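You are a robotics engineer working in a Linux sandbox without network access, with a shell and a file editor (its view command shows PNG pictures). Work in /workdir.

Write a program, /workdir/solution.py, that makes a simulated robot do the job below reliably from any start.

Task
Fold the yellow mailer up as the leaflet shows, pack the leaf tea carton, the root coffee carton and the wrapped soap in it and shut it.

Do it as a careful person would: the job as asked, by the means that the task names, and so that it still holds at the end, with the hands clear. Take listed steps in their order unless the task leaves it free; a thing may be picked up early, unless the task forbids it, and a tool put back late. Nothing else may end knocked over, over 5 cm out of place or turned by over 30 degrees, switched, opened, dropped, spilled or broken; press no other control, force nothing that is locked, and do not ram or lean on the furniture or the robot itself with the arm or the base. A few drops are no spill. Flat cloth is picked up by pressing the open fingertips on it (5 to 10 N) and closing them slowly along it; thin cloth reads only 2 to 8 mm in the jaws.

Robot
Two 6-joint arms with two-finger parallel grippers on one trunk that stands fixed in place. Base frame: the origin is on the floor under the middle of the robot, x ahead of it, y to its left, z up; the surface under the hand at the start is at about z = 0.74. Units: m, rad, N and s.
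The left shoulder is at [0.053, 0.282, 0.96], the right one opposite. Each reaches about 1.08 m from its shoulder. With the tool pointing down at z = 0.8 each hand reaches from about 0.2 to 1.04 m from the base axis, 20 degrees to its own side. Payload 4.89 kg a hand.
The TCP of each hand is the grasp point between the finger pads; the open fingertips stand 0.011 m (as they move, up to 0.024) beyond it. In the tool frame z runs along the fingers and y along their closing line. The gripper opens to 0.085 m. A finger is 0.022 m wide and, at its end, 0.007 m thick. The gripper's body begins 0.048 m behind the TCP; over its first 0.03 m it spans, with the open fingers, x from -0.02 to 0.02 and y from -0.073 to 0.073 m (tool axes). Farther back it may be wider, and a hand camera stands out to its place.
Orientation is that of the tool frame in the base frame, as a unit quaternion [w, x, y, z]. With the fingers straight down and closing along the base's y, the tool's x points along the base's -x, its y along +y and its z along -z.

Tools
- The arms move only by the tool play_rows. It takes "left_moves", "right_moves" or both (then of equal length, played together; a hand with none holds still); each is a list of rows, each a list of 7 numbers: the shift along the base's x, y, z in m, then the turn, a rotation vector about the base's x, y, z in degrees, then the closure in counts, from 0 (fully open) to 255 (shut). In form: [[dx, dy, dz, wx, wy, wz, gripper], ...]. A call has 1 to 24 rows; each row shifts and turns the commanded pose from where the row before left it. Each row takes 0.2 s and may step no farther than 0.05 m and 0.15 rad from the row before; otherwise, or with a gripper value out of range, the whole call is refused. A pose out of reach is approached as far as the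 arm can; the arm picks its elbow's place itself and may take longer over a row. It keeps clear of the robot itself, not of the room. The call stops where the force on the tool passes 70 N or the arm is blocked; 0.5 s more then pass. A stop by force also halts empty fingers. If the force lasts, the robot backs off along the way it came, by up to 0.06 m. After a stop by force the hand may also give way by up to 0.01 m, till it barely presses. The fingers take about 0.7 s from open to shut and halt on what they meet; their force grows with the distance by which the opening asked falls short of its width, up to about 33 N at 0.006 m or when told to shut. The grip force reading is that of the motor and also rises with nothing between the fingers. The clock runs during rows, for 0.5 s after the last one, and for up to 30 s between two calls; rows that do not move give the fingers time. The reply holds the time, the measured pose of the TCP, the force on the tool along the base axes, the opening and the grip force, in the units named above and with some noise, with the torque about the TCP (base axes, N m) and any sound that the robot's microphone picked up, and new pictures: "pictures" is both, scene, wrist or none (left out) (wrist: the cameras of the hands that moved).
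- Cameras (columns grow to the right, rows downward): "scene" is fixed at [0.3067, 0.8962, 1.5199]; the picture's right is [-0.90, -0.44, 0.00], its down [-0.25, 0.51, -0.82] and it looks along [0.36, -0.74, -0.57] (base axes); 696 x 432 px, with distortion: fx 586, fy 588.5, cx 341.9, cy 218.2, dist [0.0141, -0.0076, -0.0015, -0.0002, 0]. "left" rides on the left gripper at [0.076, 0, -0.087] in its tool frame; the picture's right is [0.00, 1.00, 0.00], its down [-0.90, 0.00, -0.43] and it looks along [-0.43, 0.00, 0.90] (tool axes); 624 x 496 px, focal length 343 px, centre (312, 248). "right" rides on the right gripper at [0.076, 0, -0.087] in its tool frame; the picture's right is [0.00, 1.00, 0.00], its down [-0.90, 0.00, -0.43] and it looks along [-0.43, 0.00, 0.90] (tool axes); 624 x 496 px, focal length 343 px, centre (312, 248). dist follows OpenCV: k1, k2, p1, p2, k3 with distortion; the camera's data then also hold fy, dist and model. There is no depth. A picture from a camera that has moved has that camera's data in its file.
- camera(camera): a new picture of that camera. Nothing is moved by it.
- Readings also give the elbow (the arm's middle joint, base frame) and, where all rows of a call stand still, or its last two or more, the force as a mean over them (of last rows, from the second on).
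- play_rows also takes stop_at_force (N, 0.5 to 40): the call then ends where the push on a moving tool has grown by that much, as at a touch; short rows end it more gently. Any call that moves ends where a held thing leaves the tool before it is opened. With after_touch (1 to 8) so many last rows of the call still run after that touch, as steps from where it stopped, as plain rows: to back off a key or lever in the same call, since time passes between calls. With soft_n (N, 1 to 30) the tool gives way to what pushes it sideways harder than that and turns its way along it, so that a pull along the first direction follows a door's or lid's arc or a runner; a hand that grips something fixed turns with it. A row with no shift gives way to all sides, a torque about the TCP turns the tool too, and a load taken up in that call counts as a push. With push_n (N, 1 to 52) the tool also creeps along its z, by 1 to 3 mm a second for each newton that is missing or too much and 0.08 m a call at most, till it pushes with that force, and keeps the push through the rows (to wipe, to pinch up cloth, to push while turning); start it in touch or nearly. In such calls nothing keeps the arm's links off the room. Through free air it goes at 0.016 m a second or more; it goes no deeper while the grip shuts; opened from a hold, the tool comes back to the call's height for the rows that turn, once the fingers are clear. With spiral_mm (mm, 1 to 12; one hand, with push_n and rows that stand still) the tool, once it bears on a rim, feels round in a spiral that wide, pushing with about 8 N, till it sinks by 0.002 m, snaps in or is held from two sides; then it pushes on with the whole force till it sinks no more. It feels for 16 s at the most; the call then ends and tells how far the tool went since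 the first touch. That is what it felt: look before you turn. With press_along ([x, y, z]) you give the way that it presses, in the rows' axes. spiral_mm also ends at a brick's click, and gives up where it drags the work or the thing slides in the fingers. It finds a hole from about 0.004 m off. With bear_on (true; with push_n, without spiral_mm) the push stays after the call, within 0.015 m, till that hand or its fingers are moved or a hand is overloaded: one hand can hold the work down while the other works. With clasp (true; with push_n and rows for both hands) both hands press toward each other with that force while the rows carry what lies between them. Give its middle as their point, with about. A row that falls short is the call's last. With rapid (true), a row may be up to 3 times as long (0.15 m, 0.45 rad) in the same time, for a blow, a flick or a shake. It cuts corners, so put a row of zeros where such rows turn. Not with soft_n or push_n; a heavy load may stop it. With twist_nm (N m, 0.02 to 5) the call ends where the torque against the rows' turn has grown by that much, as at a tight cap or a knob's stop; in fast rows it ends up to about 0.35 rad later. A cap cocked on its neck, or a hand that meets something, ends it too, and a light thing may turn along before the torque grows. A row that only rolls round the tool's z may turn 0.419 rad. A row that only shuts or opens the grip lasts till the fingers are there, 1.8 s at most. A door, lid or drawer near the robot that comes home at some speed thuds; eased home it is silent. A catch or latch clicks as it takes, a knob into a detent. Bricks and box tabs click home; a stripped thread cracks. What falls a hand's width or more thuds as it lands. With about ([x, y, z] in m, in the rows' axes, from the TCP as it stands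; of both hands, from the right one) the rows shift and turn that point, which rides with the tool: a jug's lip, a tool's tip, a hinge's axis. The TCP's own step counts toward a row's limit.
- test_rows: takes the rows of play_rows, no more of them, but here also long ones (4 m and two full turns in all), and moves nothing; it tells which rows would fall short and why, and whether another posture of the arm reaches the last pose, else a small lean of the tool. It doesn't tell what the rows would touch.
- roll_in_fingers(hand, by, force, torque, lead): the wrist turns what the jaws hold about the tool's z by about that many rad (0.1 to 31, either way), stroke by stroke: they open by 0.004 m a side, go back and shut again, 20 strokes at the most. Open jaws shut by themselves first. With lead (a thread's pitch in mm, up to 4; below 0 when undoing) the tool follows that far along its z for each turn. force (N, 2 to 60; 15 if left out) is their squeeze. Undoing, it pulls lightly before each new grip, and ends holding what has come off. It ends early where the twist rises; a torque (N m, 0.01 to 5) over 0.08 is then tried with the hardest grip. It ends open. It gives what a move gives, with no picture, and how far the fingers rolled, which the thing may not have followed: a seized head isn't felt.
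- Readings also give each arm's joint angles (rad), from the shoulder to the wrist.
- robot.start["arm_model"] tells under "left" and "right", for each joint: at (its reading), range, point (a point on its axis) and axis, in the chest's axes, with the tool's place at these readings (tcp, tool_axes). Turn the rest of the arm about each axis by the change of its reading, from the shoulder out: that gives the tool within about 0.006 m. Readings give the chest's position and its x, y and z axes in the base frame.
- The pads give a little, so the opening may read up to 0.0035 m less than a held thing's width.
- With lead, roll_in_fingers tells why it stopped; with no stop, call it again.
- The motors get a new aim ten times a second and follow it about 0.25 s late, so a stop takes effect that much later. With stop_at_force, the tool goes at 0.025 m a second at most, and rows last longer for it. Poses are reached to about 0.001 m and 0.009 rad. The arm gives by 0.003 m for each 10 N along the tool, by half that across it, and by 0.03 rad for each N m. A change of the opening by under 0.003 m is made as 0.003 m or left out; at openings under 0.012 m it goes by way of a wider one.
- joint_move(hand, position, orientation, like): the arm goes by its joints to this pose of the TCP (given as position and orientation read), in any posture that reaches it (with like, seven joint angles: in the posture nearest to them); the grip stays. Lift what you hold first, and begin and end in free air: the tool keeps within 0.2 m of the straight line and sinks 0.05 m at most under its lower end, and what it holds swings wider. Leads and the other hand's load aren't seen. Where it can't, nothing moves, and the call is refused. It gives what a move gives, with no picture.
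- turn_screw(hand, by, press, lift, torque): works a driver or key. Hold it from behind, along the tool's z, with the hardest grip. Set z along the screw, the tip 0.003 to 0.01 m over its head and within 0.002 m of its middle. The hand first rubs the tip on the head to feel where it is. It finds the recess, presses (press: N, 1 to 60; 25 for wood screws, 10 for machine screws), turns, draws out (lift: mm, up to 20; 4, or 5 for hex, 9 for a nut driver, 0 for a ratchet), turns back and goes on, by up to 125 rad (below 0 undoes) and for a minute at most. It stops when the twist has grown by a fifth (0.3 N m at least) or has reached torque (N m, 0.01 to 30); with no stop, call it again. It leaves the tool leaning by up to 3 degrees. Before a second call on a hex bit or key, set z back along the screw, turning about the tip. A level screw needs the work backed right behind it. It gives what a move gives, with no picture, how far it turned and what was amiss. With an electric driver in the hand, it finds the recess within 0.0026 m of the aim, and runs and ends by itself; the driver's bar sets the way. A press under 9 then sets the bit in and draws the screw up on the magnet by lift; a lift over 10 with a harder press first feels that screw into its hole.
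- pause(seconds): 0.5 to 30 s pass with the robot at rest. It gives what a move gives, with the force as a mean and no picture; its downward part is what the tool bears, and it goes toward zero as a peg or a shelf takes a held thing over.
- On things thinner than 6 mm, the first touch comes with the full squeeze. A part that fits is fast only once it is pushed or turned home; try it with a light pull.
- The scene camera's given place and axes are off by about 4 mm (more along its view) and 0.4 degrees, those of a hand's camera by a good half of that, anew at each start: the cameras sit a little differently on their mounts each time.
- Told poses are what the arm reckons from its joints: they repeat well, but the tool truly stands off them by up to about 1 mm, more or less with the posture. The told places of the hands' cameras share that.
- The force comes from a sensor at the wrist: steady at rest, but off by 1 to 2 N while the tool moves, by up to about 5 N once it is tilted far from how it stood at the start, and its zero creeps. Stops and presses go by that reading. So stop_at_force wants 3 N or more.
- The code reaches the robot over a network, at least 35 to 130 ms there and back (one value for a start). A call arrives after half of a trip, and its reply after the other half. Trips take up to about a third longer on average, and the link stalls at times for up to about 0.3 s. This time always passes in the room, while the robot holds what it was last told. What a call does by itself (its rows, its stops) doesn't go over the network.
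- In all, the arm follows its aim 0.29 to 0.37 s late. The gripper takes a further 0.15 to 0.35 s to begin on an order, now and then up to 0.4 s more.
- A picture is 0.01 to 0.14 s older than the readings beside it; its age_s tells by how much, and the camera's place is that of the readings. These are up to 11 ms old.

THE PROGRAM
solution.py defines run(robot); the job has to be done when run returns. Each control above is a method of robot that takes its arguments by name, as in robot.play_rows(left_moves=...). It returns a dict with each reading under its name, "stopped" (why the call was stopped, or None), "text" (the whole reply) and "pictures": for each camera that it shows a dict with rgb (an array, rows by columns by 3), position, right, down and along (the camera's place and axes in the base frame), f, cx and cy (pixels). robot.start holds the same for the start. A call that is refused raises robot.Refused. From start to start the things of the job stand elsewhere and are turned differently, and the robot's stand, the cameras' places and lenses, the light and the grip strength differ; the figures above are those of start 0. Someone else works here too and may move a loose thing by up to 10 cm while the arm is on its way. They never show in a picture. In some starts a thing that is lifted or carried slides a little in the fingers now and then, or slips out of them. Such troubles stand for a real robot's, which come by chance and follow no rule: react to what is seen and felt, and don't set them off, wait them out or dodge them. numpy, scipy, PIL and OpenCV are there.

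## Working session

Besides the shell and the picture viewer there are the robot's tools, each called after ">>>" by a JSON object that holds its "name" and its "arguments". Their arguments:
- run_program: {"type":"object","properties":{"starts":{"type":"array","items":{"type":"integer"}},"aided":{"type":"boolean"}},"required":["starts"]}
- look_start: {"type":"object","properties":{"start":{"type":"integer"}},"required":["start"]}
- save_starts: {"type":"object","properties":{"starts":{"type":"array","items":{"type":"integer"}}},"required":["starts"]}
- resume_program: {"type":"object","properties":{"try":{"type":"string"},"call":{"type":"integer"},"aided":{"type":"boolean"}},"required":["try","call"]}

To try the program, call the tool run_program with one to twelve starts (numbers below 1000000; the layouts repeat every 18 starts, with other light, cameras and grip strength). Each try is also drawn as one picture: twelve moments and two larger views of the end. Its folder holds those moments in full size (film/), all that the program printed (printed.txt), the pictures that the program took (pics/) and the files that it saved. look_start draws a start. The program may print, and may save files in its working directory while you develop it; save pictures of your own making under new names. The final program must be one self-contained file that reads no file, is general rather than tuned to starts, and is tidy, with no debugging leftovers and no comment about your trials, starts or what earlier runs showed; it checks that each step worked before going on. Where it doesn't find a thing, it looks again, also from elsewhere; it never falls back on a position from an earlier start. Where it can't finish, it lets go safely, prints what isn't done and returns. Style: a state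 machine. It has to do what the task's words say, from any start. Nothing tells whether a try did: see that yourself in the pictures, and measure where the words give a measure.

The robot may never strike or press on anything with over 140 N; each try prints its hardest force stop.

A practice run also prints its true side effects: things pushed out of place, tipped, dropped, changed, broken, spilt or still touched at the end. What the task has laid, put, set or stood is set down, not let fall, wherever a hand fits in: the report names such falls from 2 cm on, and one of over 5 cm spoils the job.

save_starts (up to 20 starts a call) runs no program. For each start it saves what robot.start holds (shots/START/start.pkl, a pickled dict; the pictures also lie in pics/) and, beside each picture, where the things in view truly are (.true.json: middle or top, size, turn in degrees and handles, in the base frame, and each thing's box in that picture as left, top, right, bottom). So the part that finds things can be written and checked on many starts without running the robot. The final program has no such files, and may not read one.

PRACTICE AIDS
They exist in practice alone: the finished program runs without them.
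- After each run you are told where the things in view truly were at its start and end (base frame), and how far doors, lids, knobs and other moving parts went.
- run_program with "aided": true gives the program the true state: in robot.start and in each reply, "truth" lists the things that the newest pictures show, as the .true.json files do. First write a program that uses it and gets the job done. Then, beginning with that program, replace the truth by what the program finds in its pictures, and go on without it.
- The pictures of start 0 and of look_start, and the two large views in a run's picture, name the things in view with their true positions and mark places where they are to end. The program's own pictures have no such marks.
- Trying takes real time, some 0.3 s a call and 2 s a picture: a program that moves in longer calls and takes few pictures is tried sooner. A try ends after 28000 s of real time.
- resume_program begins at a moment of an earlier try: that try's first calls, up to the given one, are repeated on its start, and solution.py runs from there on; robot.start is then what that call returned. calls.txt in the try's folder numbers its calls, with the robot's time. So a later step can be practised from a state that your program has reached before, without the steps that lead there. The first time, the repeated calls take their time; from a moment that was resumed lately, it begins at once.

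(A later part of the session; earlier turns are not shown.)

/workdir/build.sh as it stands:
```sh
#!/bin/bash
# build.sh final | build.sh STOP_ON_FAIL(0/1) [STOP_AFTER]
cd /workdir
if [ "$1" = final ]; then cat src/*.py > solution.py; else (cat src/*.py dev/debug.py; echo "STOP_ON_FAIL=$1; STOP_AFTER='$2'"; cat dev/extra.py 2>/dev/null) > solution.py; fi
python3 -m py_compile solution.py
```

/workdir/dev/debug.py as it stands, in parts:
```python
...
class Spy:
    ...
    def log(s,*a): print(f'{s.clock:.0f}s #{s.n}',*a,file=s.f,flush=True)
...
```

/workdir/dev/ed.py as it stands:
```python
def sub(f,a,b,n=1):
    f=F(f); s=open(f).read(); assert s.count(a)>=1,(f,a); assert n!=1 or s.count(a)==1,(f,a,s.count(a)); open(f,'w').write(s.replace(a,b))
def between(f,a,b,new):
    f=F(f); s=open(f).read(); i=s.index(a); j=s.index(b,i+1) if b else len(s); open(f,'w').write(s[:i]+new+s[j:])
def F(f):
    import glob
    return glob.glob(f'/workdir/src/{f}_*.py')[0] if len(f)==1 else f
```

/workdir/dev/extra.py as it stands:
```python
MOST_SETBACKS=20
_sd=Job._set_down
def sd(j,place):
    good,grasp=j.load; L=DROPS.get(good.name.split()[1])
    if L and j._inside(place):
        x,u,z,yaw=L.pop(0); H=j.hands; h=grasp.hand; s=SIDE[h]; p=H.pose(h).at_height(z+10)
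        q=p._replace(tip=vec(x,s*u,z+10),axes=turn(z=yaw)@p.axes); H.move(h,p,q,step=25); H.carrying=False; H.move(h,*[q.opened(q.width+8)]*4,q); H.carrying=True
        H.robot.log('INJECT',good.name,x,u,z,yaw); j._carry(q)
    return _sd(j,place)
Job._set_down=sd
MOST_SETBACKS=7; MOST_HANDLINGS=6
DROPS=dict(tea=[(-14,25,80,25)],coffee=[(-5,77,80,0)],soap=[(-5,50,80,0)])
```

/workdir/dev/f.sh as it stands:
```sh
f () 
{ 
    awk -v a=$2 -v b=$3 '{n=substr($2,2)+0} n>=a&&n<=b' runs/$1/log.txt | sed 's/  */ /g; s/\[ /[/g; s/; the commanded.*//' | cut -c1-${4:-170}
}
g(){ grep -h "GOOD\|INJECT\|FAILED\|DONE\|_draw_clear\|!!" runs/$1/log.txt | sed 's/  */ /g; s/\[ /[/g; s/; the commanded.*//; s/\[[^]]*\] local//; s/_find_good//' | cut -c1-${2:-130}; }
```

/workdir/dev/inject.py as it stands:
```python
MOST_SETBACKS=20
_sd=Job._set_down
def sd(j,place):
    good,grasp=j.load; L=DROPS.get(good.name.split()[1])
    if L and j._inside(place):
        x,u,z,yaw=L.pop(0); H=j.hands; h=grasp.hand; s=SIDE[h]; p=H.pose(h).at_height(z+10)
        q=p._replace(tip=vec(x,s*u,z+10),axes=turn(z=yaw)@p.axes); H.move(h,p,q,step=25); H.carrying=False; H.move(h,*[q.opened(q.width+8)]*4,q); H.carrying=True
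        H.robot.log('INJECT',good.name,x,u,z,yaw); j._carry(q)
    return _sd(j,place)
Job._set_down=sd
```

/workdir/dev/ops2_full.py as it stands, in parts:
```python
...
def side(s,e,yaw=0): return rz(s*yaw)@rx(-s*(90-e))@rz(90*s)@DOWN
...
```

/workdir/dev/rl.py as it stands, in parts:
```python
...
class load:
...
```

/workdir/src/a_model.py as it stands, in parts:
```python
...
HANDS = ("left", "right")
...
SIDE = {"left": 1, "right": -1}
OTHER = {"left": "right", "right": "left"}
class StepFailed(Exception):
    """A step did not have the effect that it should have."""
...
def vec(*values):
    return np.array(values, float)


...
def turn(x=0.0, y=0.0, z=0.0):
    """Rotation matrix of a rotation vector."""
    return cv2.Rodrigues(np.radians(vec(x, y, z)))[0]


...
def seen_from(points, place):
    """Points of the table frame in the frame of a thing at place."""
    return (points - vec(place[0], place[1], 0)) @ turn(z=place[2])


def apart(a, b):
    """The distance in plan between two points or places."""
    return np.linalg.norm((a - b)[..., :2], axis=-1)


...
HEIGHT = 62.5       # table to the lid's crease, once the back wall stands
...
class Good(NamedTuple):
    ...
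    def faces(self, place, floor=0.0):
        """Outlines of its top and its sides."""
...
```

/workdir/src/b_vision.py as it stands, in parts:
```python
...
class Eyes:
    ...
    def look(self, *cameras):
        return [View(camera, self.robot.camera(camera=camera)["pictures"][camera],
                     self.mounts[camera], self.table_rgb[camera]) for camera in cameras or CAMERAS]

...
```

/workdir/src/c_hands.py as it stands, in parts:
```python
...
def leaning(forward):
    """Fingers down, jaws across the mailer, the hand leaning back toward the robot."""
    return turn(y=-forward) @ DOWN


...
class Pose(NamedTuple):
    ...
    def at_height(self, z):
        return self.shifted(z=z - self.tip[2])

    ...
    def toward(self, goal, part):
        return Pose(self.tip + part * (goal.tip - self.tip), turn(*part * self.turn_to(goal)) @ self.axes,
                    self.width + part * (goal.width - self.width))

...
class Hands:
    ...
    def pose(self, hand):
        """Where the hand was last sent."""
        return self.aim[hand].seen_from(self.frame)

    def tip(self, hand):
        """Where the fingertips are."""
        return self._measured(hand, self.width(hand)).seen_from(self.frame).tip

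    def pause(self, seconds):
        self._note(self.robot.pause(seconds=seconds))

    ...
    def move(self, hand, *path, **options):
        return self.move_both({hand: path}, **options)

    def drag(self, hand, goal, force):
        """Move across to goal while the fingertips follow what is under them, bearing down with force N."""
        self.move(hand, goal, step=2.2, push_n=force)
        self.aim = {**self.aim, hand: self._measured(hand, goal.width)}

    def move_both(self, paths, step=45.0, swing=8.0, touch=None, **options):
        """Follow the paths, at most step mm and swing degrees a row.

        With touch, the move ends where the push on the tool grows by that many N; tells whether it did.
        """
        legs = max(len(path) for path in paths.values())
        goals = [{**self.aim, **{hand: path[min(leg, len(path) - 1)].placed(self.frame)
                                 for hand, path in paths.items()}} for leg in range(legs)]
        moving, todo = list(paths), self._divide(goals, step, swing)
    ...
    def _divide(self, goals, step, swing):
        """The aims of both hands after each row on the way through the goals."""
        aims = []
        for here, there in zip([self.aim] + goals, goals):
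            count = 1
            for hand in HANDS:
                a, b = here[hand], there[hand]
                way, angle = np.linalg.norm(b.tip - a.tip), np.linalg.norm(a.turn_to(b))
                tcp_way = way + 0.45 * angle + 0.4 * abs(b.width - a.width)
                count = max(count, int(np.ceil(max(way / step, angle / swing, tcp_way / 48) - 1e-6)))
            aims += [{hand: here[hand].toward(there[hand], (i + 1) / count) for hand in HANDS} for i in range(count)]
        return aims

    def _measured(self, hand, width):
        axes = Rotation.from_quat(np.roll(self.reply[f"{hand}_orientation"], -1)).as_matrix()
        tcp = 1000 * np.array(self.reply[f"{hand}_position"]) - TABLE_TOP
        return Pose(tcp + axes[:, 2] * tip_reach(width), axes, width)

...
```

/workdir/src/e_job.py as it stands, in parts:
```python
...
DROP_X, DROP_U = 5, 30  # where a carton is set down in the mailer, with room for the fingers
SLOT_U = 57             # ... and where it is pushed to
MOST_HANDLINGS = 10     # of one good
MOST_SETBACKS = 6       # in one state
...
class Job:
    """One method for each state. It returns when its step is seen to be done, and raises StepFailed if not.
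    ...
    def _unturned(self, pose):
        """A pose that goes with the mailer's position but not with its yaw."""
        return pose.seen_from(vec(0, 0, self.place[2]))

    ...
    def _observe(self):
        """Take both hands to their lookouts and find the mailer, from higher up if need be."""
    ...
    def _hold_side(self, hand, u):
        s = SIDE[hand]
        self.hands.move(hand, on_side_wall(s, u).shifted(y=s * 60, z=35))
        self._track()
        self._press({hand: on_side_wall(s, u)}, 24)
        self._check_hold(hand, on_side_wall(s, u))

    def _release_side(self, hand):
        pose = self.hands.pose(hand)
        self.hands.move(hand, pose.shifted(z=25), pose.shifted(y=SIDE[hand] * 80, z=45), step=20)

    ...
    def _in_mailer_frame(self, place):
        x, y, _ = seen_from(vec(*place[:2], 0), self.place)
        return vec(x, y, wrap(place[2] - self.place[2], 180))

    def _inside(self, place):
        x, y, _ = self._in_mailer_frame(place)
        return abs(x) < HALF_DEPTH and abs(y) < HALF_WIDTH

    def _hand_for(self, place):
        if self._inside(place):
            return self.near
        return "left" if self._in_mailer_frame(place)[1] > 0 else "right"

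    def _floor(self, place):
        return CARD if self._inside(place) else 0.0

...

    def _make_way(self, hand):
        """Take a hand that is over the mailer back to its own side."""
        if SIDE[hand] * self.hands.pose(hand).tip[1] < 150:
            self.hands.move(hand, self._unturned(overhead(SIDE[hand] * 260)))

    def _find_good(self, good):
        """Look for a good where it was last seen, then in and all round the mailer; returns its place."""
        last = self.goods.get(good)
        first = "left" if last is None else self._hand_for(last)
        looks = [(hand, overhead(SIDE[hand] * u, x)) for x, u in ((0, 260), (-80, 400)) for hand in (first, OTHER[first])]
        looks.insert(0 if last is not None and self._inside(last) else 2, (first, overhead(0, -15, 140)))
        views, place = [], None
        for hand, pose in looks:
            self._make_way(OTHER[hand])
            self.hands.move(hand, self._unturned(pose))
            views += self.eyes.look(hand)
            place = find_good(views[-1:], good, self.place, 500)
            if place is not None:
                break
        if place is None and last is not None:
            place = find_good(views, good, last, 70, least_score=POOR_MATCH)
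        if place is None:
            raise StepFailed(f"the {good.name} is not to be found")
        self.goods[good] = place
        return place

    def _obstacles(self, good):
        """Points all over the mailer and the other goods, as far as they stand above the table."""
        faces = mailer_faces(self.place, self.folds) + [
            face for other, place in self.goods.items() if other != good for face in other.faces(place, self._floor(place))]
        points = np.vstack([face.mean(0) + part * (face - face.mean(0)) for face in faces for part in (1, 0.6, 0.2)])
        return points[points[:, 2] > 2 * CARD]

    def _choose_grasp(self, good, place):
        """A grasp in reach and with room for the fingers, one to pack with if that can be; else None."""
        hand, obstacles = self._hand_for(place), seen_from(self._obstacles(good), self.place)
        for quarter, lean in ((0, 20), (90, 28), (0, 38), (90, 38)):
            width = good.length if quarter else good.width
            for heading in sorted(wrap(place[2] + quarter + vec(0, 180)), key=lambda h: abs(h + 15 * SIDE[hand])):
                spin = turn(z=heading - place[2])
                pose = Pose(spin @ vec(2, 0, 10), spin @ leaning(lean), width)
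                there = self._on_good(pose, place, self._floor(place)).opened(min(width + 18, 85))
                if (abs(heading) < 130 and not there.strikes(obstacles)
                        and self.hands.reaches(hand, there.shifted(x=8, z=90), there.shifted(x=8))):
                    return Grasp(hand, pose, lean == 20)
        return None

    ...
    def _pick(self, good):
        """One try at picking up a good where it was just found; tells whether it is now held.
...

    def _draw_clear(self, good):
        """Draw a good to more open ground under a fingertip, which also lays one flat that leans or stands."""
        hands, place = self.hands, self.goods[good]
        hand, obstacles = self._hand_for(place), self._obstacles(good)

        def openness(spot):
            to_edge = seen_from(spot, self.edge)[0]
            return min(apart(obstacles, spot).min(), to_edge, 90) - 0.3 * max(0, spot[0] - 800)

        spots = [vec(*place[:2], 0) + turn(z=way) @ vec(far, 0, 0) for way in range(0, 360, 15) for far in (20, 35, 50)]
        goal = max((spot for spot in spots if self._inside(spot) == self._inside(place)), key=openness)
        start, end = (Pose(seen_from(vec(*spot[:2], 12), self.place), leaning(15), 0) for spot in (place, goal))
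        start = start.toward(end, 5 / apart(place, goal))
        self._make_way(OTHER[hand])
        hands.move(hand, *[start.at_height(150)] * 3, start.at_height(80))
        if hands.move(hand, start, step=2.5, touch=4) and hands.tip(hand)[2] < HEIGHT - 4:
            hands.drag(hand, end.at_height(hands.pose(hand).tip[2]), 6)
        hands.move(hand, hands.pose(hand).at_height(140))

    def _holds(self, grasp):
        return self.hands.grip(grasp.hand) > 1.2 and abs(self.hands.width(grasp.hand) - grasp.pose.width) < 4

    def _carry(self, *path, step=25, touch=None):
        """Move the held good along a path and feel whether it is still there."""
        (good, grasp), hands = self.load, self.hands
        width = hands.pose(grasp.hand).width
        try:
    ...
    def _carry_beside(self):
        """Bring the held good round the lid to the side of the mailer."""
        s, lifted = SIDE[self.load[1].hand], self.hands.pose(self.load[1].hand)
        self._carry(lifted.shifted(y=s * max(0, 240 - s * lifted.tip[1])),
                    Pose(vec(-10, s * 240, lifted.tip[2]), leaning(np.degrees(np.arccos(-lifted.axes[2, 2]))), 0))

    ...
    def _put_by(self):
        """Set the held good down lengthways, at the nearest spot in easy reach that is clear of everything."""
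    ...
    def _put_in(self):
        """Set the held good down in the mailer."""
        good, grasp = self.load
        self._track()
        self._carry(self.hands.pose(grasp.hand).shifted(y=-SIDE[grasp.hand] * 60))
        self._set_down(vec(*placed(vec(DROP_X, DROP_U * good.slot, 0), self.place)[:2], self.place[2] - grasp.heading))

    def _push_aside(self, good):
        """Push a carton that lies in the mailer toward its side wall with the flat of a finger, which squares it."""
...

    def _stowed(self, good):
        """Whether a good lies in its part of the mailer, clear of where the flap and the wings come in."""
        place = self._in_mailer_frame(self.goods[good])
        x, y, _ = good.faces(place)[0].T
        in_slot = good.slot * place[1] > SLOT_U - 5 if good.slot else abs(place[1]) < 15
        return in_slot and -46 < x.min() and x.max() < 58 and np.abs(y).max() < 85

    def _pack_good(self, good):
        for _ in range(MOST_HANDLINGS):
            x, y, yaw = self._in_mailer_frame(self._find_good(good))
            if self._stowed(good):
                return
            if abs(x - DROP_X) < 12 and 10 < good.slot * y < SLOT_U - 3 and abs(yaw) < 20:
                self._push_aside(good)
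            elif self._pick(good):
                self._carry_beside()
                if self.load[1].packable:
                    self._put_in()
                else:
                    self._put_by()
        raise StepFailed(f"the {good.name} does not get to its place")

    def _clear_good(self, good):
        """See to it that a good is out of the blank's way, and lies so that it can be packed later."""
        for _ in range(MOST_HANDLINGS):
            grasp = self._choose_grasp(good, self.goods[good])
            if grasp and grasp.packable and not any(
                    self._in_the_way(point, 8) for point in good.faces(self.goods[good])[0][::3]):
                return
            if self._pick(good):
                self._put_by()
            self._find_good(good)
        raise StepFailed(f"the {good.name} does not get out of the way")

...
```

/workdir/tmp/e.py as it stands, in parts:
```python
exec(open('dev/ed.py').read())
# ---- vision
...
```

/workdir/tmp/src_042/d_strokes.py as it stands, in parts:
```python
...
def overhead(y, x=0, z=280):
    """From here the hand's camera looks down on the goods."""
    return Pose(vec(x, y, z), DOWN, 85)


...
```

```bash
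cd /workdir
python3 - <<'E'
exec(open('dev/ed.py').read())
between('c','    def drag(self','    def move_both','''    def drag(self, hand, goal, force, height):
        """Move across to goal, the fingertips bearing with force N on what is under them, then up to that height."""
        self.move(hand, goal.at_height(self.pose(hand).tip[2]), step=2.2, push_n=force)
        self.move(hand, goal.at_height(height))
        self.aim = {**self.aim, hand: self._measured(hand, goal.width)}

''')
between('e','    def _draw_clear(self, good):','    def _holds(self','''    def _draw_clear(self, good):
        """Draw a good to more open ground under a fingertip, which also lays one flat that leans or stands."""
        hands, place, obstacles = self.hands, self.goods[good], self._obstacles(good)
        hand, inside = self._side_of(place), self._inside(place)

        def openness(spot):
            to_edge = seen_from(spot, self.edge)[0]
            return min(apart(obstacles, spot).min(), to_edge, 90) - 0.3 * max(0, spot[0] - 800)

        spots = [vec(*place[:2], 0) + turn(z=way) @ vec(far, 0, 0) for way in range(0, 360, 15) for far in (30, 40, 50)]
        goal = max((spot for spot in spots if self._inside(spot) == inside), key=openness)
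        start, end = (Pose(seen_from(vec(*spot[:2], 12), self.place), leaning(15), 0) for spot in (place, goal))
        start = start.toward(end, 5 / apart(place, goal))
        self._make_way(*HANDS)
        if inside:
            self._hold_side(OTHER[hand], 96)
        hands.move(hand, *[start.at_height(150)] * 3, start.at_height(80))
        if hands.move(hand, start, step=2.5, touch=4) and hands.tip(hand)[2] < HEIGHT - 4:
            hands.drag(hand, end, 6, 80)
        hands.move(hand, hands.pose(hand).at_height(140))
        if inside:
            self._make_way(hand)
            self._release_side(OTHER[hand])
            self._observe()

''')
between('e','    def _hand_for(self, place):','    def _floor','''    def _side_of(self, place):
        return "left" if self._in_mailer_frame(place)[1] > 0 else "right"

    def _hand_for(self, place):
        return self.near if self._inside(place) else self._side_of(place)

''')
between('e','    def _make_way(self, hand):','    def _find_good','''    def _make_way(self, *which):
        """Take each of these hands that is over the mailer back to its own side."""
        for hand in which:
            if SIDE[hand] * self.hands.pose(hand).tip[1] < 150:
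                self.hands.move(hand, self._unturned(overhead(SIDE[hand] * 260)))

''')
between('e','    def _stowed(self, good):','    def _clear_good','''    def _stowed(self, good):
        """Whether a good lies in the mailer, clear of where the flap and the wings come in."""
        x, y, _ = good.faces(self._in_mailer_frame(self.goods[good]))[0].T
        return -48 < x.min() and x.max() < 58 and np.abs(y).max() < 86

    def _pack_good(self, good):
        """Bring a good to its slot in the mailer; in the end any place in it that lets the lid shut will do."""
        for handlings in range(MOST_HANDLINGS + 1):
            x, y, yaw = self._in_mailer_frame(self._find_good(good))
            in_slot = good.slot * y > SLOT_U - 5 if good.slot else abs(y) < 15
            if handlings == MOST_HANDLINGS or in_slot and self._stowed(good):
                break
            if abs(x - DROP_X) < 12 and 10 < good.slot * y < SLOT_U - 3 and abs(yaw) < 25:
                self._push_aside(good)
            elif self._pick(good):
                self._carry_beside()
                if self.load[1].packable:
                    self._put_in()
                else:
                    self._put_by()
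        if not self._stowed(good):
            raise StepFailed(f"the {good.name} does not get to its place")

''')
sub('e','''        for hand in HANDS:
            self._make_way(hand)
        self._observe()''','''        self._make_way(*HANDS)
        self._observe()''')
sub('e','((0, 20), (90, 28), (0, 38), (90, 38))','((0, 20), (90, 28), (0, 38), (90, 38), (0, 8))')
sub('e','MOST_HANDLINGS = 10     #','MOST_HANDLINGS = 7      #')
E
cat dev/inject.py > dev/extra.py; echo 'MOST_SETBACKS=6
DROPS=dict(tea=[(-14,60,80,0)],coffee=[(-8,20,80,35)],soap=[(-5,35,80,0)])' >> dev/extra.py; ./build.sh 0 && python3 dev/fake.py 7
```

```text
7 570; 
```

>>> {"name": "resume_program", "arguments": {"try": "runs/041_start25", "call": 253, "aided": true}}

```text
start 25: the program ran to its end; ended at 1237 s after 519 calls; force stops 0; side effects: gift tea was dropped, not set down; gift coffee was dropped, not set down; gift soap was dropped, not set down; leaf tea carton was let fall 8 cm into its place; root coffee carton was let fall 8 cm into its place; wrapped soap was let fall 6 cm into its place; picture: runs/046_start25/film.png
truly, at the start (base frame, m): yellow mailer middle [0.782, -0.031, 0.741], turned -90.0 degrees; leaf tea carton middle [0.649, 0.2, 0.75], turned -147.0 degrees; yellow mailer inside top [0.786, -0.031, 0.743], turned -90.0 degrees; root coffee carton middle [0.659, -0.32, 0.75], turned -73.0 degrees; wrapped soap middle [0.975, -0.256, 0.749], turned -53.0 degrees; yellow mailer left front ear middle [0.698, 0.087, 0.741], turned to -0.0 degrees (shut 90.0, open 0.0); yellow mailer left inner wall middle [0.781, 0.165, 0.741], turned to 0.0 degrees (shut 90.0, open 0.0); yellow mailer left wall top middle [0.781, 0.132, 0.741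], turned to 0.0 degrees (shut 90.0, open 0.0); crank knob middle [0.722, -0.525, 0.754], turned -90.0 degrees; yellow mailer left outer wall middle [0.781, 0.098, 0.741], turned to -0.0 degrees (shut 90.0, open 0.0); yellow mailer right front ear middle [0.7, -0.15, 0.741], turned to -0.0 degrees (shut 90.0, open 0.0); yellow mailer right inner wall middle [0.783, -0.227, 0.741], turned to 0.0 degrees (shut 90.0, open 0.0); yellow mailer right wall top middle [0.783, -0.194, 0.741], turned to 0.0 degrees (shut 90.0, open 0.0); mill drawer middle [0.703, -0.605, 0.758], turned -90.0 degrees; yellow mailer front wall middle [0.698, -0.032, 0.741], turned to 0.0 degrees (shut 90.0, open 0.0); yellow mailer right outer wall middle [0.783, -0.16, 0.741], turned to -0.0 degrees (shut 90.0, open 0.0)
truly, at the end (base frame, m): yellow mailer middle [0.677, -0.023, 0.741], turned -87.0 degrees; leaf tea carton middle [0.682, 0.035, 0.753], turned -177.0 degrees; yellow mailer inside top [0.681, -0.023, 0.743], turned -87.0 degrees; root coffee carton middle [0.679, -0.071, 0.753], turned 47.0 degrees; wrapped soap middle [0.656, -0.023, 0.763], turned 0.0 degrees; yellow mailer left lid wing middle [0.727, 0.089, 0.855], turned to -1.0 degrees (shut 90.0, open 0.0); yellow mailer right lid wing middle [0.734, -0.129, 0.855], turned to 11.3 degrees (shut 90.0, open 0.0); yellow mailer tuck flap middle [0.734, -0.02, 0.934], turned to -0.0 degrees (shut 90.0, open 0.0); yellow mailer left wall top middle [0.671, 0.072, 0.802], turned to 93.1 degrees (shut 90.0, open 0.0); yellow mailer right wall top middle [0.682, -0.119, 0.803], turned to 83.2 degrees (shut 90.0, open 0.0); yellow mailer left outer wall middle [0.671, 0.075, 0.772], turned to 89.6 degrees (shut 90.0, open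 0.0); yellow mailer right outer wall middle [0.682, -0.122, 0.772], turned to 89.6 degrees (shut 90.0, open 0.0); yellow mailer right inner wall middle [0.682, -0.115, 0.773], turned to 96.0 degrees (shut 90.0, open 0.0); yellow mailer right front ear middle [0.652, -0.12, 0.771], turned to 89.5 degrees (shut 90.0, open 0.0); yellow mailer right back ear middle [0.712, -0.117, 0.771], turned to 89.5 degrees (shut 90.0, open 0.0); yellow mailer lid middle [0.732, -0.02, 0.855], turned to -0.9 degrees (shut 90.0, open 0.0)
truly, parts that move: yellow mailer left front ear turns from 90 (shut) to 0 (open) degrees: -0 at the start, -0 to 89.5 on the way, 89.5 at the end; yellow mailer left inner wall turns from 90 (shut) to 0 (open) degrees: 0 at the start, 0 to 95.9 on the way, 86.2 at the end; yellow mailer left wall top turns from 90 (shut) to 0 (open) degrees: 0 at the start, 0 to 94.3 on the way, 93.1 at the end; yellow mailer left outer wall turns from 90 (shut) to 0 (open) degrees: -0 at the start, -0 to 90.4 on the way, 89.6 at the end; yellow mailer right front ear turns from 90 (shut) to 0 (open) degrees: -0 at the start, -0 to 89.5 on the way, 89.5 at the end; yellow mailer right inner wall turns from 90 (shut) to 0 (open) degrees: 0 at the start, 0 to 97.1 on the way, 96 at the end; yellow mailer right wall top turns from 90 (shut) to 0 (open) degrees: 0 at the start, 0 to 83.3 on the way, 83.2 at the end; yellow mailer front wall turns from 90 (shut) to 0 (open) degrees: 0 at the start, 0 to 89.6 on the way, 89.6 at the end
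restored ['SIDE_WALLS']
Setback while packing the goods: the leaf tea carton slipped out of the fingers.
Setback while packing the goods: the root coffee carton slipped out of the fingers.
Setback while packing the goods: the wrapped soap slipped out of the fingers.
Setback while packing the goods: the leaf tea carton has shifted in the mailer.
Setback while packing the goods: the root coffee carton has shifted in the mailer.
Setback while packing the goods: the root coffee carton does not get to its place.
Not done: packing the goods; folding the lid's wings; folding the tuck flap; shutting the lid.
```

```bash
cd /workdir && . dev/f.sh && grep -h "GOOD\|INJECT\|FAILED\|DONE\|_push_aside:12..3\|_grip:1075\|_release\|!!" runs/046_start25/log.txt | grep -v "None local\|_draw_clear\|_release_side" | sed 's/  */ /g; s/\[ /[/g; s/; the commanded.*//; s/\[[^]]*\] local//; s/_find_good//' | cut -d' ' -f2- | cut -c1-85 | head -70; ls runs/046_start25/pics | tail -4
```

```text
#266 GOOD  tea  [-14. 286.3 -0.3] score 1.56 z 0.75 err [-0.1 -0.6 -0.1]
#268 mv _grip:1075 L[-11.8 286.4 55.9] F[-0.4 -1.2 1.6] w59.7
#269 GOOD _still_there tea  [-13.3 286.2 -0.5] score 1.50 z 0.75 err [0.7 -0.6 -0.3]
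#279 INJECT leaf tea carton -14 60 80 0
#280 FAILED PACK the leaf tea carton slipped out of the fingers
#289 GOOD  tea  [-10. 52.8 -0.4] score 1.41 z 0.753 err [4.1 0.8 -1.1]
#291 GOOD  coffee  [-14.1 -291.3 -72.8] score 1.50 z 0.75 err [1. 0.7 0.6]
#293 mv _grip:1075 R[-14.8 -293.5 56.1] F[1.9 0.3 -1.1] w59.7
#294 GOOD _still_there coffee  [-14.7 -291.8 -73.2] score 1.31 z 0.75 err [0.4 0.1 0.
#304 INJECT root coffee carton -8 20 80 35
#305 FAILED PACK the root coffee carton slipped out of the fingers
#314 GOOD  coffee  [-9.4 -24.7 39.2] score 1.50 z 0.753 err [0.8 -0.4 -0.3]
#340 GOOD  coffee  [12.6 -38.2 40.4] score 1.50 z 0.753 err [1.7 -0.7 -0.1]
#365 GOOD  coffee  [-1.7 -24.6 39.9] score 1.53 z 0.753 err [1.2 -1.1 -0.5]
#390 GOOD  coffee  [8.9 -46. 40. ] score 1.49 z 0.753 err [0.2 -1.4 0.4]
#415 GOOD  coffee  [0.6 -25.3 40.6] score 1.51 z 0.753 err [0.2 -0.8 -1.1]
#440 GOOD  coffee  [10.4 -41.1 41.6] score 1.49 z 0.753 err [0.6 -1.6 0.1]
#465 GOOD  coffee  [-0.5 -24.3 39.4] score 1.50 z 0.753 err [1.1 -1.3 -2.2]
#490 GOOD  coffee  [10.1 -42.9 40.7] score 1.48 z 0.753 err [0.1 -1.4 -0.8]
#492 GOOD  soap  [286.6 -244.8 -55.6] score 1.44 z 0.749 err [0.1 -1. -0.1]
#494 mv _grip:1075 R[287.2 -246.9 55.1] F[1.5 -0.3 -1.3] w57.6
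#495 GOOD _still_there soap  [286.6 -244.4 -55.4] score 1.59 z 0.749 err [0.1 -0.7 0.
#505 INJECT wrapped soap -5 35 80 0
#506 FAILED PACK the wrapped soap slipped out of the fingers
#515 GOOD  soap  [-1.2 -40.8 2. ] score 1.49 z 0.772 err [7.8 -4.7 0.4]
#540 GOOD  soap  [-9.6 -11. 7. ] score 1.49 z 0.765 err [7.1 2.8 0.4]
#542 GOOD  tea  [-10.3 53.5 -2.5] score 1.33 z 0.753 err [3.8 1.2 -3.1]
#542 FAILED PACK the leaf tea carton has shifted in the mailer
#551 GOOD  tea  [-10.1 52.3 -1.3] score 1.34 z 0.753 err [4.1 0.4 -1.5]
#576 GOOD  tea  [9.7 50.3 1. ] score 1.48 z 0.753 err [1.2 0.2 -0.1]
#581 GOOD  tea  [8.9 56.5 -1.6] score 1.49 z 0.753 err [2. 1.3 -1.6]
#583 GOOD  tea  [9.3 55.9 1. ] score 1.49 z 0.753 err [2.4 0.8 0.9]
#585 GOOD  coffee  [10.1 -52.7 38.4] score 1.46 z 0.753 err [0.7 -1.6 -0.7]
#585 FAILED PACK the root coffee carton has shifted in the mailer
#594 GOOD  coffee  [10.2 -50.4 38.2] score 1.46 z 0.753 err [0.3 -1.3 -1. ]
#619 GOOD  coffee  [6.5 -50.1 43.1] score 1.42 z 0.753 err [1.2 -0.9 1. ]
#644 GOOD  coffee  [4.9 -49.4 45.4] score 1.43 z 0.753 err [0.1 -1.9 1.5]
#669 GOOD  coffee  [3.1 -49.6 44.8] score 1.42 z 0.753 err [1. -0.8 1.2]
#694 GOOD  coffee  [3.2 -48.5 44.5] score 1.44 z 0.753 err [0.5 -1.7 -0.5]
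#719 GOOD  coffee  [2.8 -48.7 45.7] score 1.44 z 0.753 err [1.7 -1.4 1. ]
#744 GOOD  coffee  [0.9 -49.3 45.3] score 1.45 z 0.753 err [1. -0.8 0.8]
#769 GOOD  coffee  [1.7 -47.4 46.3] score 1.46 z 0.753 err [0.6 -1.8 1.3]
#769 FAILED PACK the root coffee carton does not get to its place
808_right.json
808_right.png
810_right.json
810_right.png
```

```bash
cd /workdir
sed -i 's/return -48 < x.min()/return -46 < x.min()/' src/e_job.py; cat > dev/extra.py <<'E'
MOST_SETBACKS=4
_shut=Job.shut
def shut_(j):
    out=_shut(j); S=j.hands.robot; a={n:S.T[n]['now'] for n in('lid','flap','front wall','back wall') if n in S.T}
    j.hands.pause(30); j.eyes.look(); S.log('CREEP',a,{n:S.T[n]['now'] for n in a if n in S.T}); return out
Job.shut=shut_
E
./build.sh 0
```

```text
(no output)
```

>>> {"name": "run_program", "arguments": {"starts": [36,37,38,39,40,41,42,43,44,45,46,47], "aided": true}}

```text
start 36: the program ran to its end; ended at 772 s after 447 calls; force stops 0; side effects: none; picture: runs/047_start36/film.png
truly, at the start (base frame, m): yellow mailer middle [0.706, -0.007, 0.741], turned -101.0 degrees; leaf tea carton middle [0.751, 0.276, 0.75], turned 69.0 degrees; yellow mailer inside top [0.71, -0.007, 0.743], turned -101.0 degrees; root coffee carton middle [0.77, -0.295, 0.75], turned -79.0 degrees; wrapped soap middle [0.885, -0.233, 0.749], turned 38.0 degrees; yellow mailer right inner wall middle [0.667, -0.199, 0.741], turned to 0.0 degrees (shut 90.0, open 0.0); yellow mailer right wall top middle [0.674, -0.166, 0.741], turned to 0.0 degrees (shut 90.0, open 0.0); yellow mailer right front ear middle [0.601, -0.106, 0.741], turned to -0.0 degrees (shut 90.0, open 0.0); yellow mailer right outer wall middle [0.68, -0.133, 0.741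], turned to -0.0 degrees (shut 90.0, open 0.0); yellow mailer left front ear middle [0.648, 0.126, 0.741], turned to -0.0 degrees (shut 90.0, open 0.0); crank knob middle [0.722, -0.475, 0.754], turned -90.0 degrees; yellow mailer right back ear middle [0.764, -0.139, 0.741], turned to 0.0 degrees (shut 90.0, open 0.0); yellow mailer left inner wall middle [0.745, 0.186, 0.741], turned to 0.0 degrees (shut 90.0, open 0.0); yellow mailer left wall top middle [0.739, 0.153, 0.741], turned to 0.0 degrees (shut 90.0, open 0.0); yellow mailer left outer wall middle [0.732, 0.12, 0.741], turned to -0.0 degrees (shut 90.0, open 0.0); mill drawer middle [0.703, -0.555, 0.758], turned -90.0 degrees
truly, at the end (base frame, m): yellow mailer middle [0.674, -0.002, 0.741], turned -89.0 degrees; yellow mailer right wall top middle [0.675, -0.097, 0.803], turned to 82.0 degrees (shut 90.0, open 0.0); yellow mailer left wall top middle [0.672, 0.093, 0.802], turned to 93.8 degrees (shut 90.0, open 0.0); yellow mailer right outer wall middle [0.675, -0.101, 0.772], turned to 89.6 degrees (shut 90.0, open 0.0); yellow mailer right inner wall middle [0.675, -0.094, 0.773], turned to 97.3 degrees (shut 90.0, open 0.0); yellow mailer left outer wall middle [0.672, 0.096, 0.772], turned to 89.6 degrees (shut 90.0, open 0.0); yellow mailer right lid wing middle [0.676, -0.088, 0.778], turned to 92.8 degrees (shut 90.0, open 0.0); yellow mailer left inner wall middle [0.672, 0.089, 0.772], turned to 85.6 degrees (shut 90.0, open 0.0); yellow mailer left lid wing middle [0.673, 0.084, 0.778], turned to 91.9 degrees (shut 90.0, open 0.0); yellow mailer lid middle [0.674, -0.002, 0.8], turned to 91.5 degrees (shut 90.0, open 0.0); yellow mailer tuck flap middle [0.622, -0.003, 0.771], turned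 to 88.1 degrees (shut 90.0, open 0.0); yellow mailer front wall middle [0.619, -0.003, 0.772], turned to 89.4 degrees (shut 90.0, open 0.0); yellow mailer back wall middle [0.727, -0.001, 0.772], turned to 91.0 degrees (shut 90.0, open 0.0); crank knob middle [0.722, -0.475, 0.754], turned -90.0 degrees; knurled nut middle [0.812, -0.475, 0.748], turned -90.0 degrees; mill drawer middle [0.703, -0.555, 0.758], turned -90.0 degrees
truly, parts that move: yellow mailer right inner wall turns from 90 (shut) to 0 (open) degrees: 0 at the start, 0 to 108.7 on the way, 97.3 at the end; yellow mailer right wall top turns from 90 (shut) to 0 (open) degrees: 0 at the start, -0.1 to 93.6 on the way, 82 at the end; yellow mailer right front ear turns from 90 (shut) to 0 (open) degrees: -0 at the start, -33.2 to 159.3 on the way, 89.5 at the end; yellow mailer right outer wall turns from 90 (shut) to 0 (open) degrees: -0 at the start, -0 to 90.3 on the way, 89.6 at the end; yellow mailer left front ear turns from 90 (shut) to 0 (open) degrees: -0 at the start, -33.2 to 168 on the way, 89.5 at the end; yellow mailer right back ear turns from 90 (shut) to 0 (open) degrees: 0 at the start, -43.2 to 146.9 on the way, 89.5 at the end; yellow mailer left inner wall turns from 90 (shut) to 0 (open) degrees: 0 at the start, 0 to 110.2 on the way, 85.6 at the end; yellow mailer left wall top turns from 90 (shut) to 0 (open) degrees: 0 at the start, -0.1 to 98.9 on the way, 93.8 at the end
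Setback while shutting the lid: the lid stands at 84 degrees.
The mailer is folded, packed and shut.

start 37: the program ran to its end; ended at 759 s after 445 calls; force stops 0; side effects: none; picture: runs/047_start37/film.png
truly, at the start (base frame, m): yellow mailer middle [0.756, 0.014, 0.741], turned -112.0 degrees; leaf tea carton middle [0.734, 0.343, 0.75], turned -10.0 degrees; yellow mailer inside top [0.76, 0.013, 0.743], turned -112.0 degrees; root coffee carton middle [0.711, -0.279, 0.75], turned 135.0 degrees; wrapped soap middle [0.805, -0.323, 0.749], turned 159.0 degrees; yellow mailer left front ear middle [0.725, 0.156, 0.741], turned to -0.0 degrees (shut 90.0, open 0.0); yellow mailer front wall middle [0.678, 0.046, 0.741], turned to 0.0 degrees (shut 90.0, open 0.0); yellow mailer right inner wall middle [0.681, -0.167, 0.741], turned to 0.0 degrees (shut 90.0, open 0.0); yellow mailer left outer wall middle [0.805, 0.134, 0.741], turned to -0.0 degrees (shut 90.0, open 0.0); yellow mailer left wall top middle [0.818, 0.165, 0.741], turned to 0.0 degrees (shut 90.0, open 0.0); yellow mailer right wall top middle [0.694, -0.136, 0.741], turned to 0.0 degrees (shut 90.0, open 0.0); yellow mailer left inner wall middle [0.831, 0.196, 0.741], turned to 0.0 degrees (shut 90.0, open 0.0); yellow mailer right front ear middle [0.634, -0.064, 0.741], turned to -0.0 degrees (shut 90.0, open 0.0); yellow mailer right outer wall middle [0.707, -0.105, 0.741], turned to -0.0 degrees (shut 90.0, open 0.0); yellow mailer left back ear middle [0.878, 0.092, 0.741], turned to 0.0 degrees (shut 90.0, open 0.0); yellow mailer back wall middle [0.834, -0.018, 0.741], turned to -0.0 degrees (shut 90.0, open 0.0)
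truly, at the end (base frame, m): yellow mailer left wall top middle [0.721, 0.096, 0.803], turned to 87.4 degrees (shut 90.0, open 0.0); yellow mailer right wall top middle [0.735, -0.094, 0.802], turned to 94.9 degrees (shut 90.0, open 0.0); yellow mailer left outer wall middle [0.72, 0.1, 0.772], turned to 89.5 degrees (shut 90.0, open 0.0); yellow mailer right outer wall middle [0.736, -0.097, 0.772], turned to 89.6 degrees (shut 90.0, open 0.0); yellow mailer left inner wall middle [0.721, 0.092, 0.773], turned to 91.9 degrees (shut 90.0, open 0.0); yellow mailer left lid wing middle [0.722, 0.087, 0.778], turned to 93.6 degrees (shut 90.0, open 0.0); yellow mailer right inner wall middle [0.735, -0.09, 0.772], turned to 85.1 degrees (shut 90.0, open 0.0); yellow mailer right lid wing middle [0.736, -0.085, 0.778], turned to 90.8 degrees (shut 90.0, open 0.0); yellow mailer lid middle [0.728, 0.001, 0.8], turned to 91.3 degrees (shut 90.0, open 0.0); yellow mailer back wall middle [0.781, 0.005, 0.772], turned to 91.1 degrees (shut 90.0, open 0.0); yellow mailer tuck flap middle [0.677, -0.003, 0.771], turned to 88.3 degrees (shut 90.0, open 0.0); yellow mailer front wall middle [0.674, -0.003, 0.772], turned to 89.3 degrees (shut 90.0, open 0.0); crank knob middle [0.772, -0.475, 0.754], turned -90.0 degrees; knurled nut middle [0.862, -0.475, 0.748], turned -90.0 degrees; mill drawer middle [0.753, -0.555, 0.758], turned -90.0 degrees; mill hopper middle [0.947, -0.53, 0.765], turned -90.0 degrees
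truly, parts that move: yellow mailer left front ear turns from 90 (shut) to 0 (open) degrees: -0 at the start, -38.8 to 158.6 on the way, 89.5 at the end; yellow mailer front wall turns from 90 (shut) to 0 (open) degrees: 0 at the start, -2.9 to 149.7 on the way, 89.3 at the end; yellow mailer right inner wall turns from 90 (shut) to 0 (open) degrees: 0 at the start, 0 to 105.6 on the way, 85.1 at the end; yellow mailer left outer wall turns from 90 (shut) to 0 (open) degrees: -0 at the start, -0 to 90.4 on the way, 89.5 at the end; yellow mailer left wall top turns from 90 (shut) to 0 (open) degrees: 0 at the start, -0.1 to 97.8 on the way, 87.4 at the end; yellow mailer right wall top turns from 90 (shut) to 0 (open) degrees: 0 at the start, -0.1 to 99.1 on the way, 94.9 at the end; yellow mailer left inner wall turns from 90 (shut) to 0 (open) degrees: 0 at the start, 0 to 109.2 on the way, 91.9 at the end; yellow mailer right front ear turns from 90 (shut) to 0 (open) degrees: -0 at the start, -38.8 to 156.3 on the way, 89.5 at the end
The mailer is folded, packed and shut.

start 38: the program ran to its end; ended at 784 s after 487 calls; force stops 0; side effects: none; picture: runs/047_start38/film.png
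truly, at the start (base frame, m): yellow mailer middle [0.771, 0.112, 0.741], turned -121.0 degrees; leaf tea carton middle [0.767, 0.505, 0.75], turned 77.0 degrees; yellow mailer inside top [0.774, 0.11, 0.743], turned -121.0 degrees; root coffee carton middle [0.908, -0.17, 0.75], turned 47.0 degrees; wrapped soap middle [1.003, -0.162, 0.749], turned 113.0 degrees; crank knob middle [0.772, -0.325, 0.754], turned -90.0 degrees; yellow mailer right inner wall middle [0.67, -0.056, 0.741], turned to 0.0 degrees (shut 90.0, open 0.0); mill drawer middle [0.753, -0.405, 0.758], turned -90.0 degrees; knurled nut middle [0.862, -0.325, 0.748], turned -90.0 degrees; yellow mailer right wall top middle [0.687, -0.028, 0.741], turned to 0.0 degrees (shut 90.0, open 0.0); yellow mailer right back ear middle [0.781, -0.033, 0.741], turned to 0.0 degrees (shut 90.0, open 0.0); yellow mailer right lid wing middle [0.858, -0.068, 0.741], turned to 0.0 degrees (shut 90.0, open 0.0); yellow mailer right outer wall middle [0.704, 0.001, 0.741], turned to -0.0 degrees (shut 90.0, open 0.0); yellow mailer left front ear middle [0.761, 0.256, 0.741], turned to -0.0 degrees (shut 90.0, open 0.0); yellow mailer front wall middle [0.699, 0.155, 0.741], turned to 0.0 degrees (shut 90.0, open 0.0); mill hopper middle [0.947, -0.38, 0.765], turned -90.0 degrees
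truly, at the end (base frame, m): yellow mailer left wall top middle [0.725, 0.201, 0.803], turned to 84.2 degrees (shut 90.0, open 0.0); yellow mailer right wall top middle [0.723, 0.011, 0.802], turned to 94.9 degrees (shut 90.0, open 0.0); yellow mailer left outer wall middle [0.725, 0.204, 0.772], turned to 89.6 degrees (shut 90.0, open 0.0); yellow mailer right outer wall middle [0.723, 0.007, 0.772], turned to 89.6 degrees (shut 90.0, open 0.0); yellow mailer left inner wall middle [0.725, 0.197, 0.773], turned to 95.0 degrees (shut 90.0, open 0.0); yellow mailer left lid wing middle [0.725, 0.192, 0.778], turned to 92.3 degrees (shut 90.0, open 0.0); yellow mailer right inner wall middle [0.723, 0.014, 0.772], turned to 85.4 degrees (shut 90.0, open 0.0); yellow mailer right lid wing middle [0.724, 0.02, 0.778], turned to 91.5 degrees (shut 90.0, open 0.0); crank knob middle [0.772, -0.325, 0.754], turned -90.0 degrees; yellow mailer lid middle [0.724, 0.106, 0.801], turned to 90.8 degrees (shut 90.0, open 0.0); yellow mailer tuck flap middle [0.672, 0.106, 0.772], turned to 88.8 degrees (shut 90.0, open 0.0); yellow mailer back wall middle [0.777, 0.105, 0.772], turned to 91.2 degrees (shut 90.0, open 0.0); yellow mailer front wall middle [0.669, 0.107, 0.772], turned to 89.2 degrees (shut 90.0, open 0.0); knurled nut middle [0.862, -0.325, 0.748], turned -90.0 degrees; mill drawer middle [0.753, -0.405, 0.758], turned -90.0 degrees; mill hopper middle [0.947, -0.38, 0.765], turned -90.0 degrees
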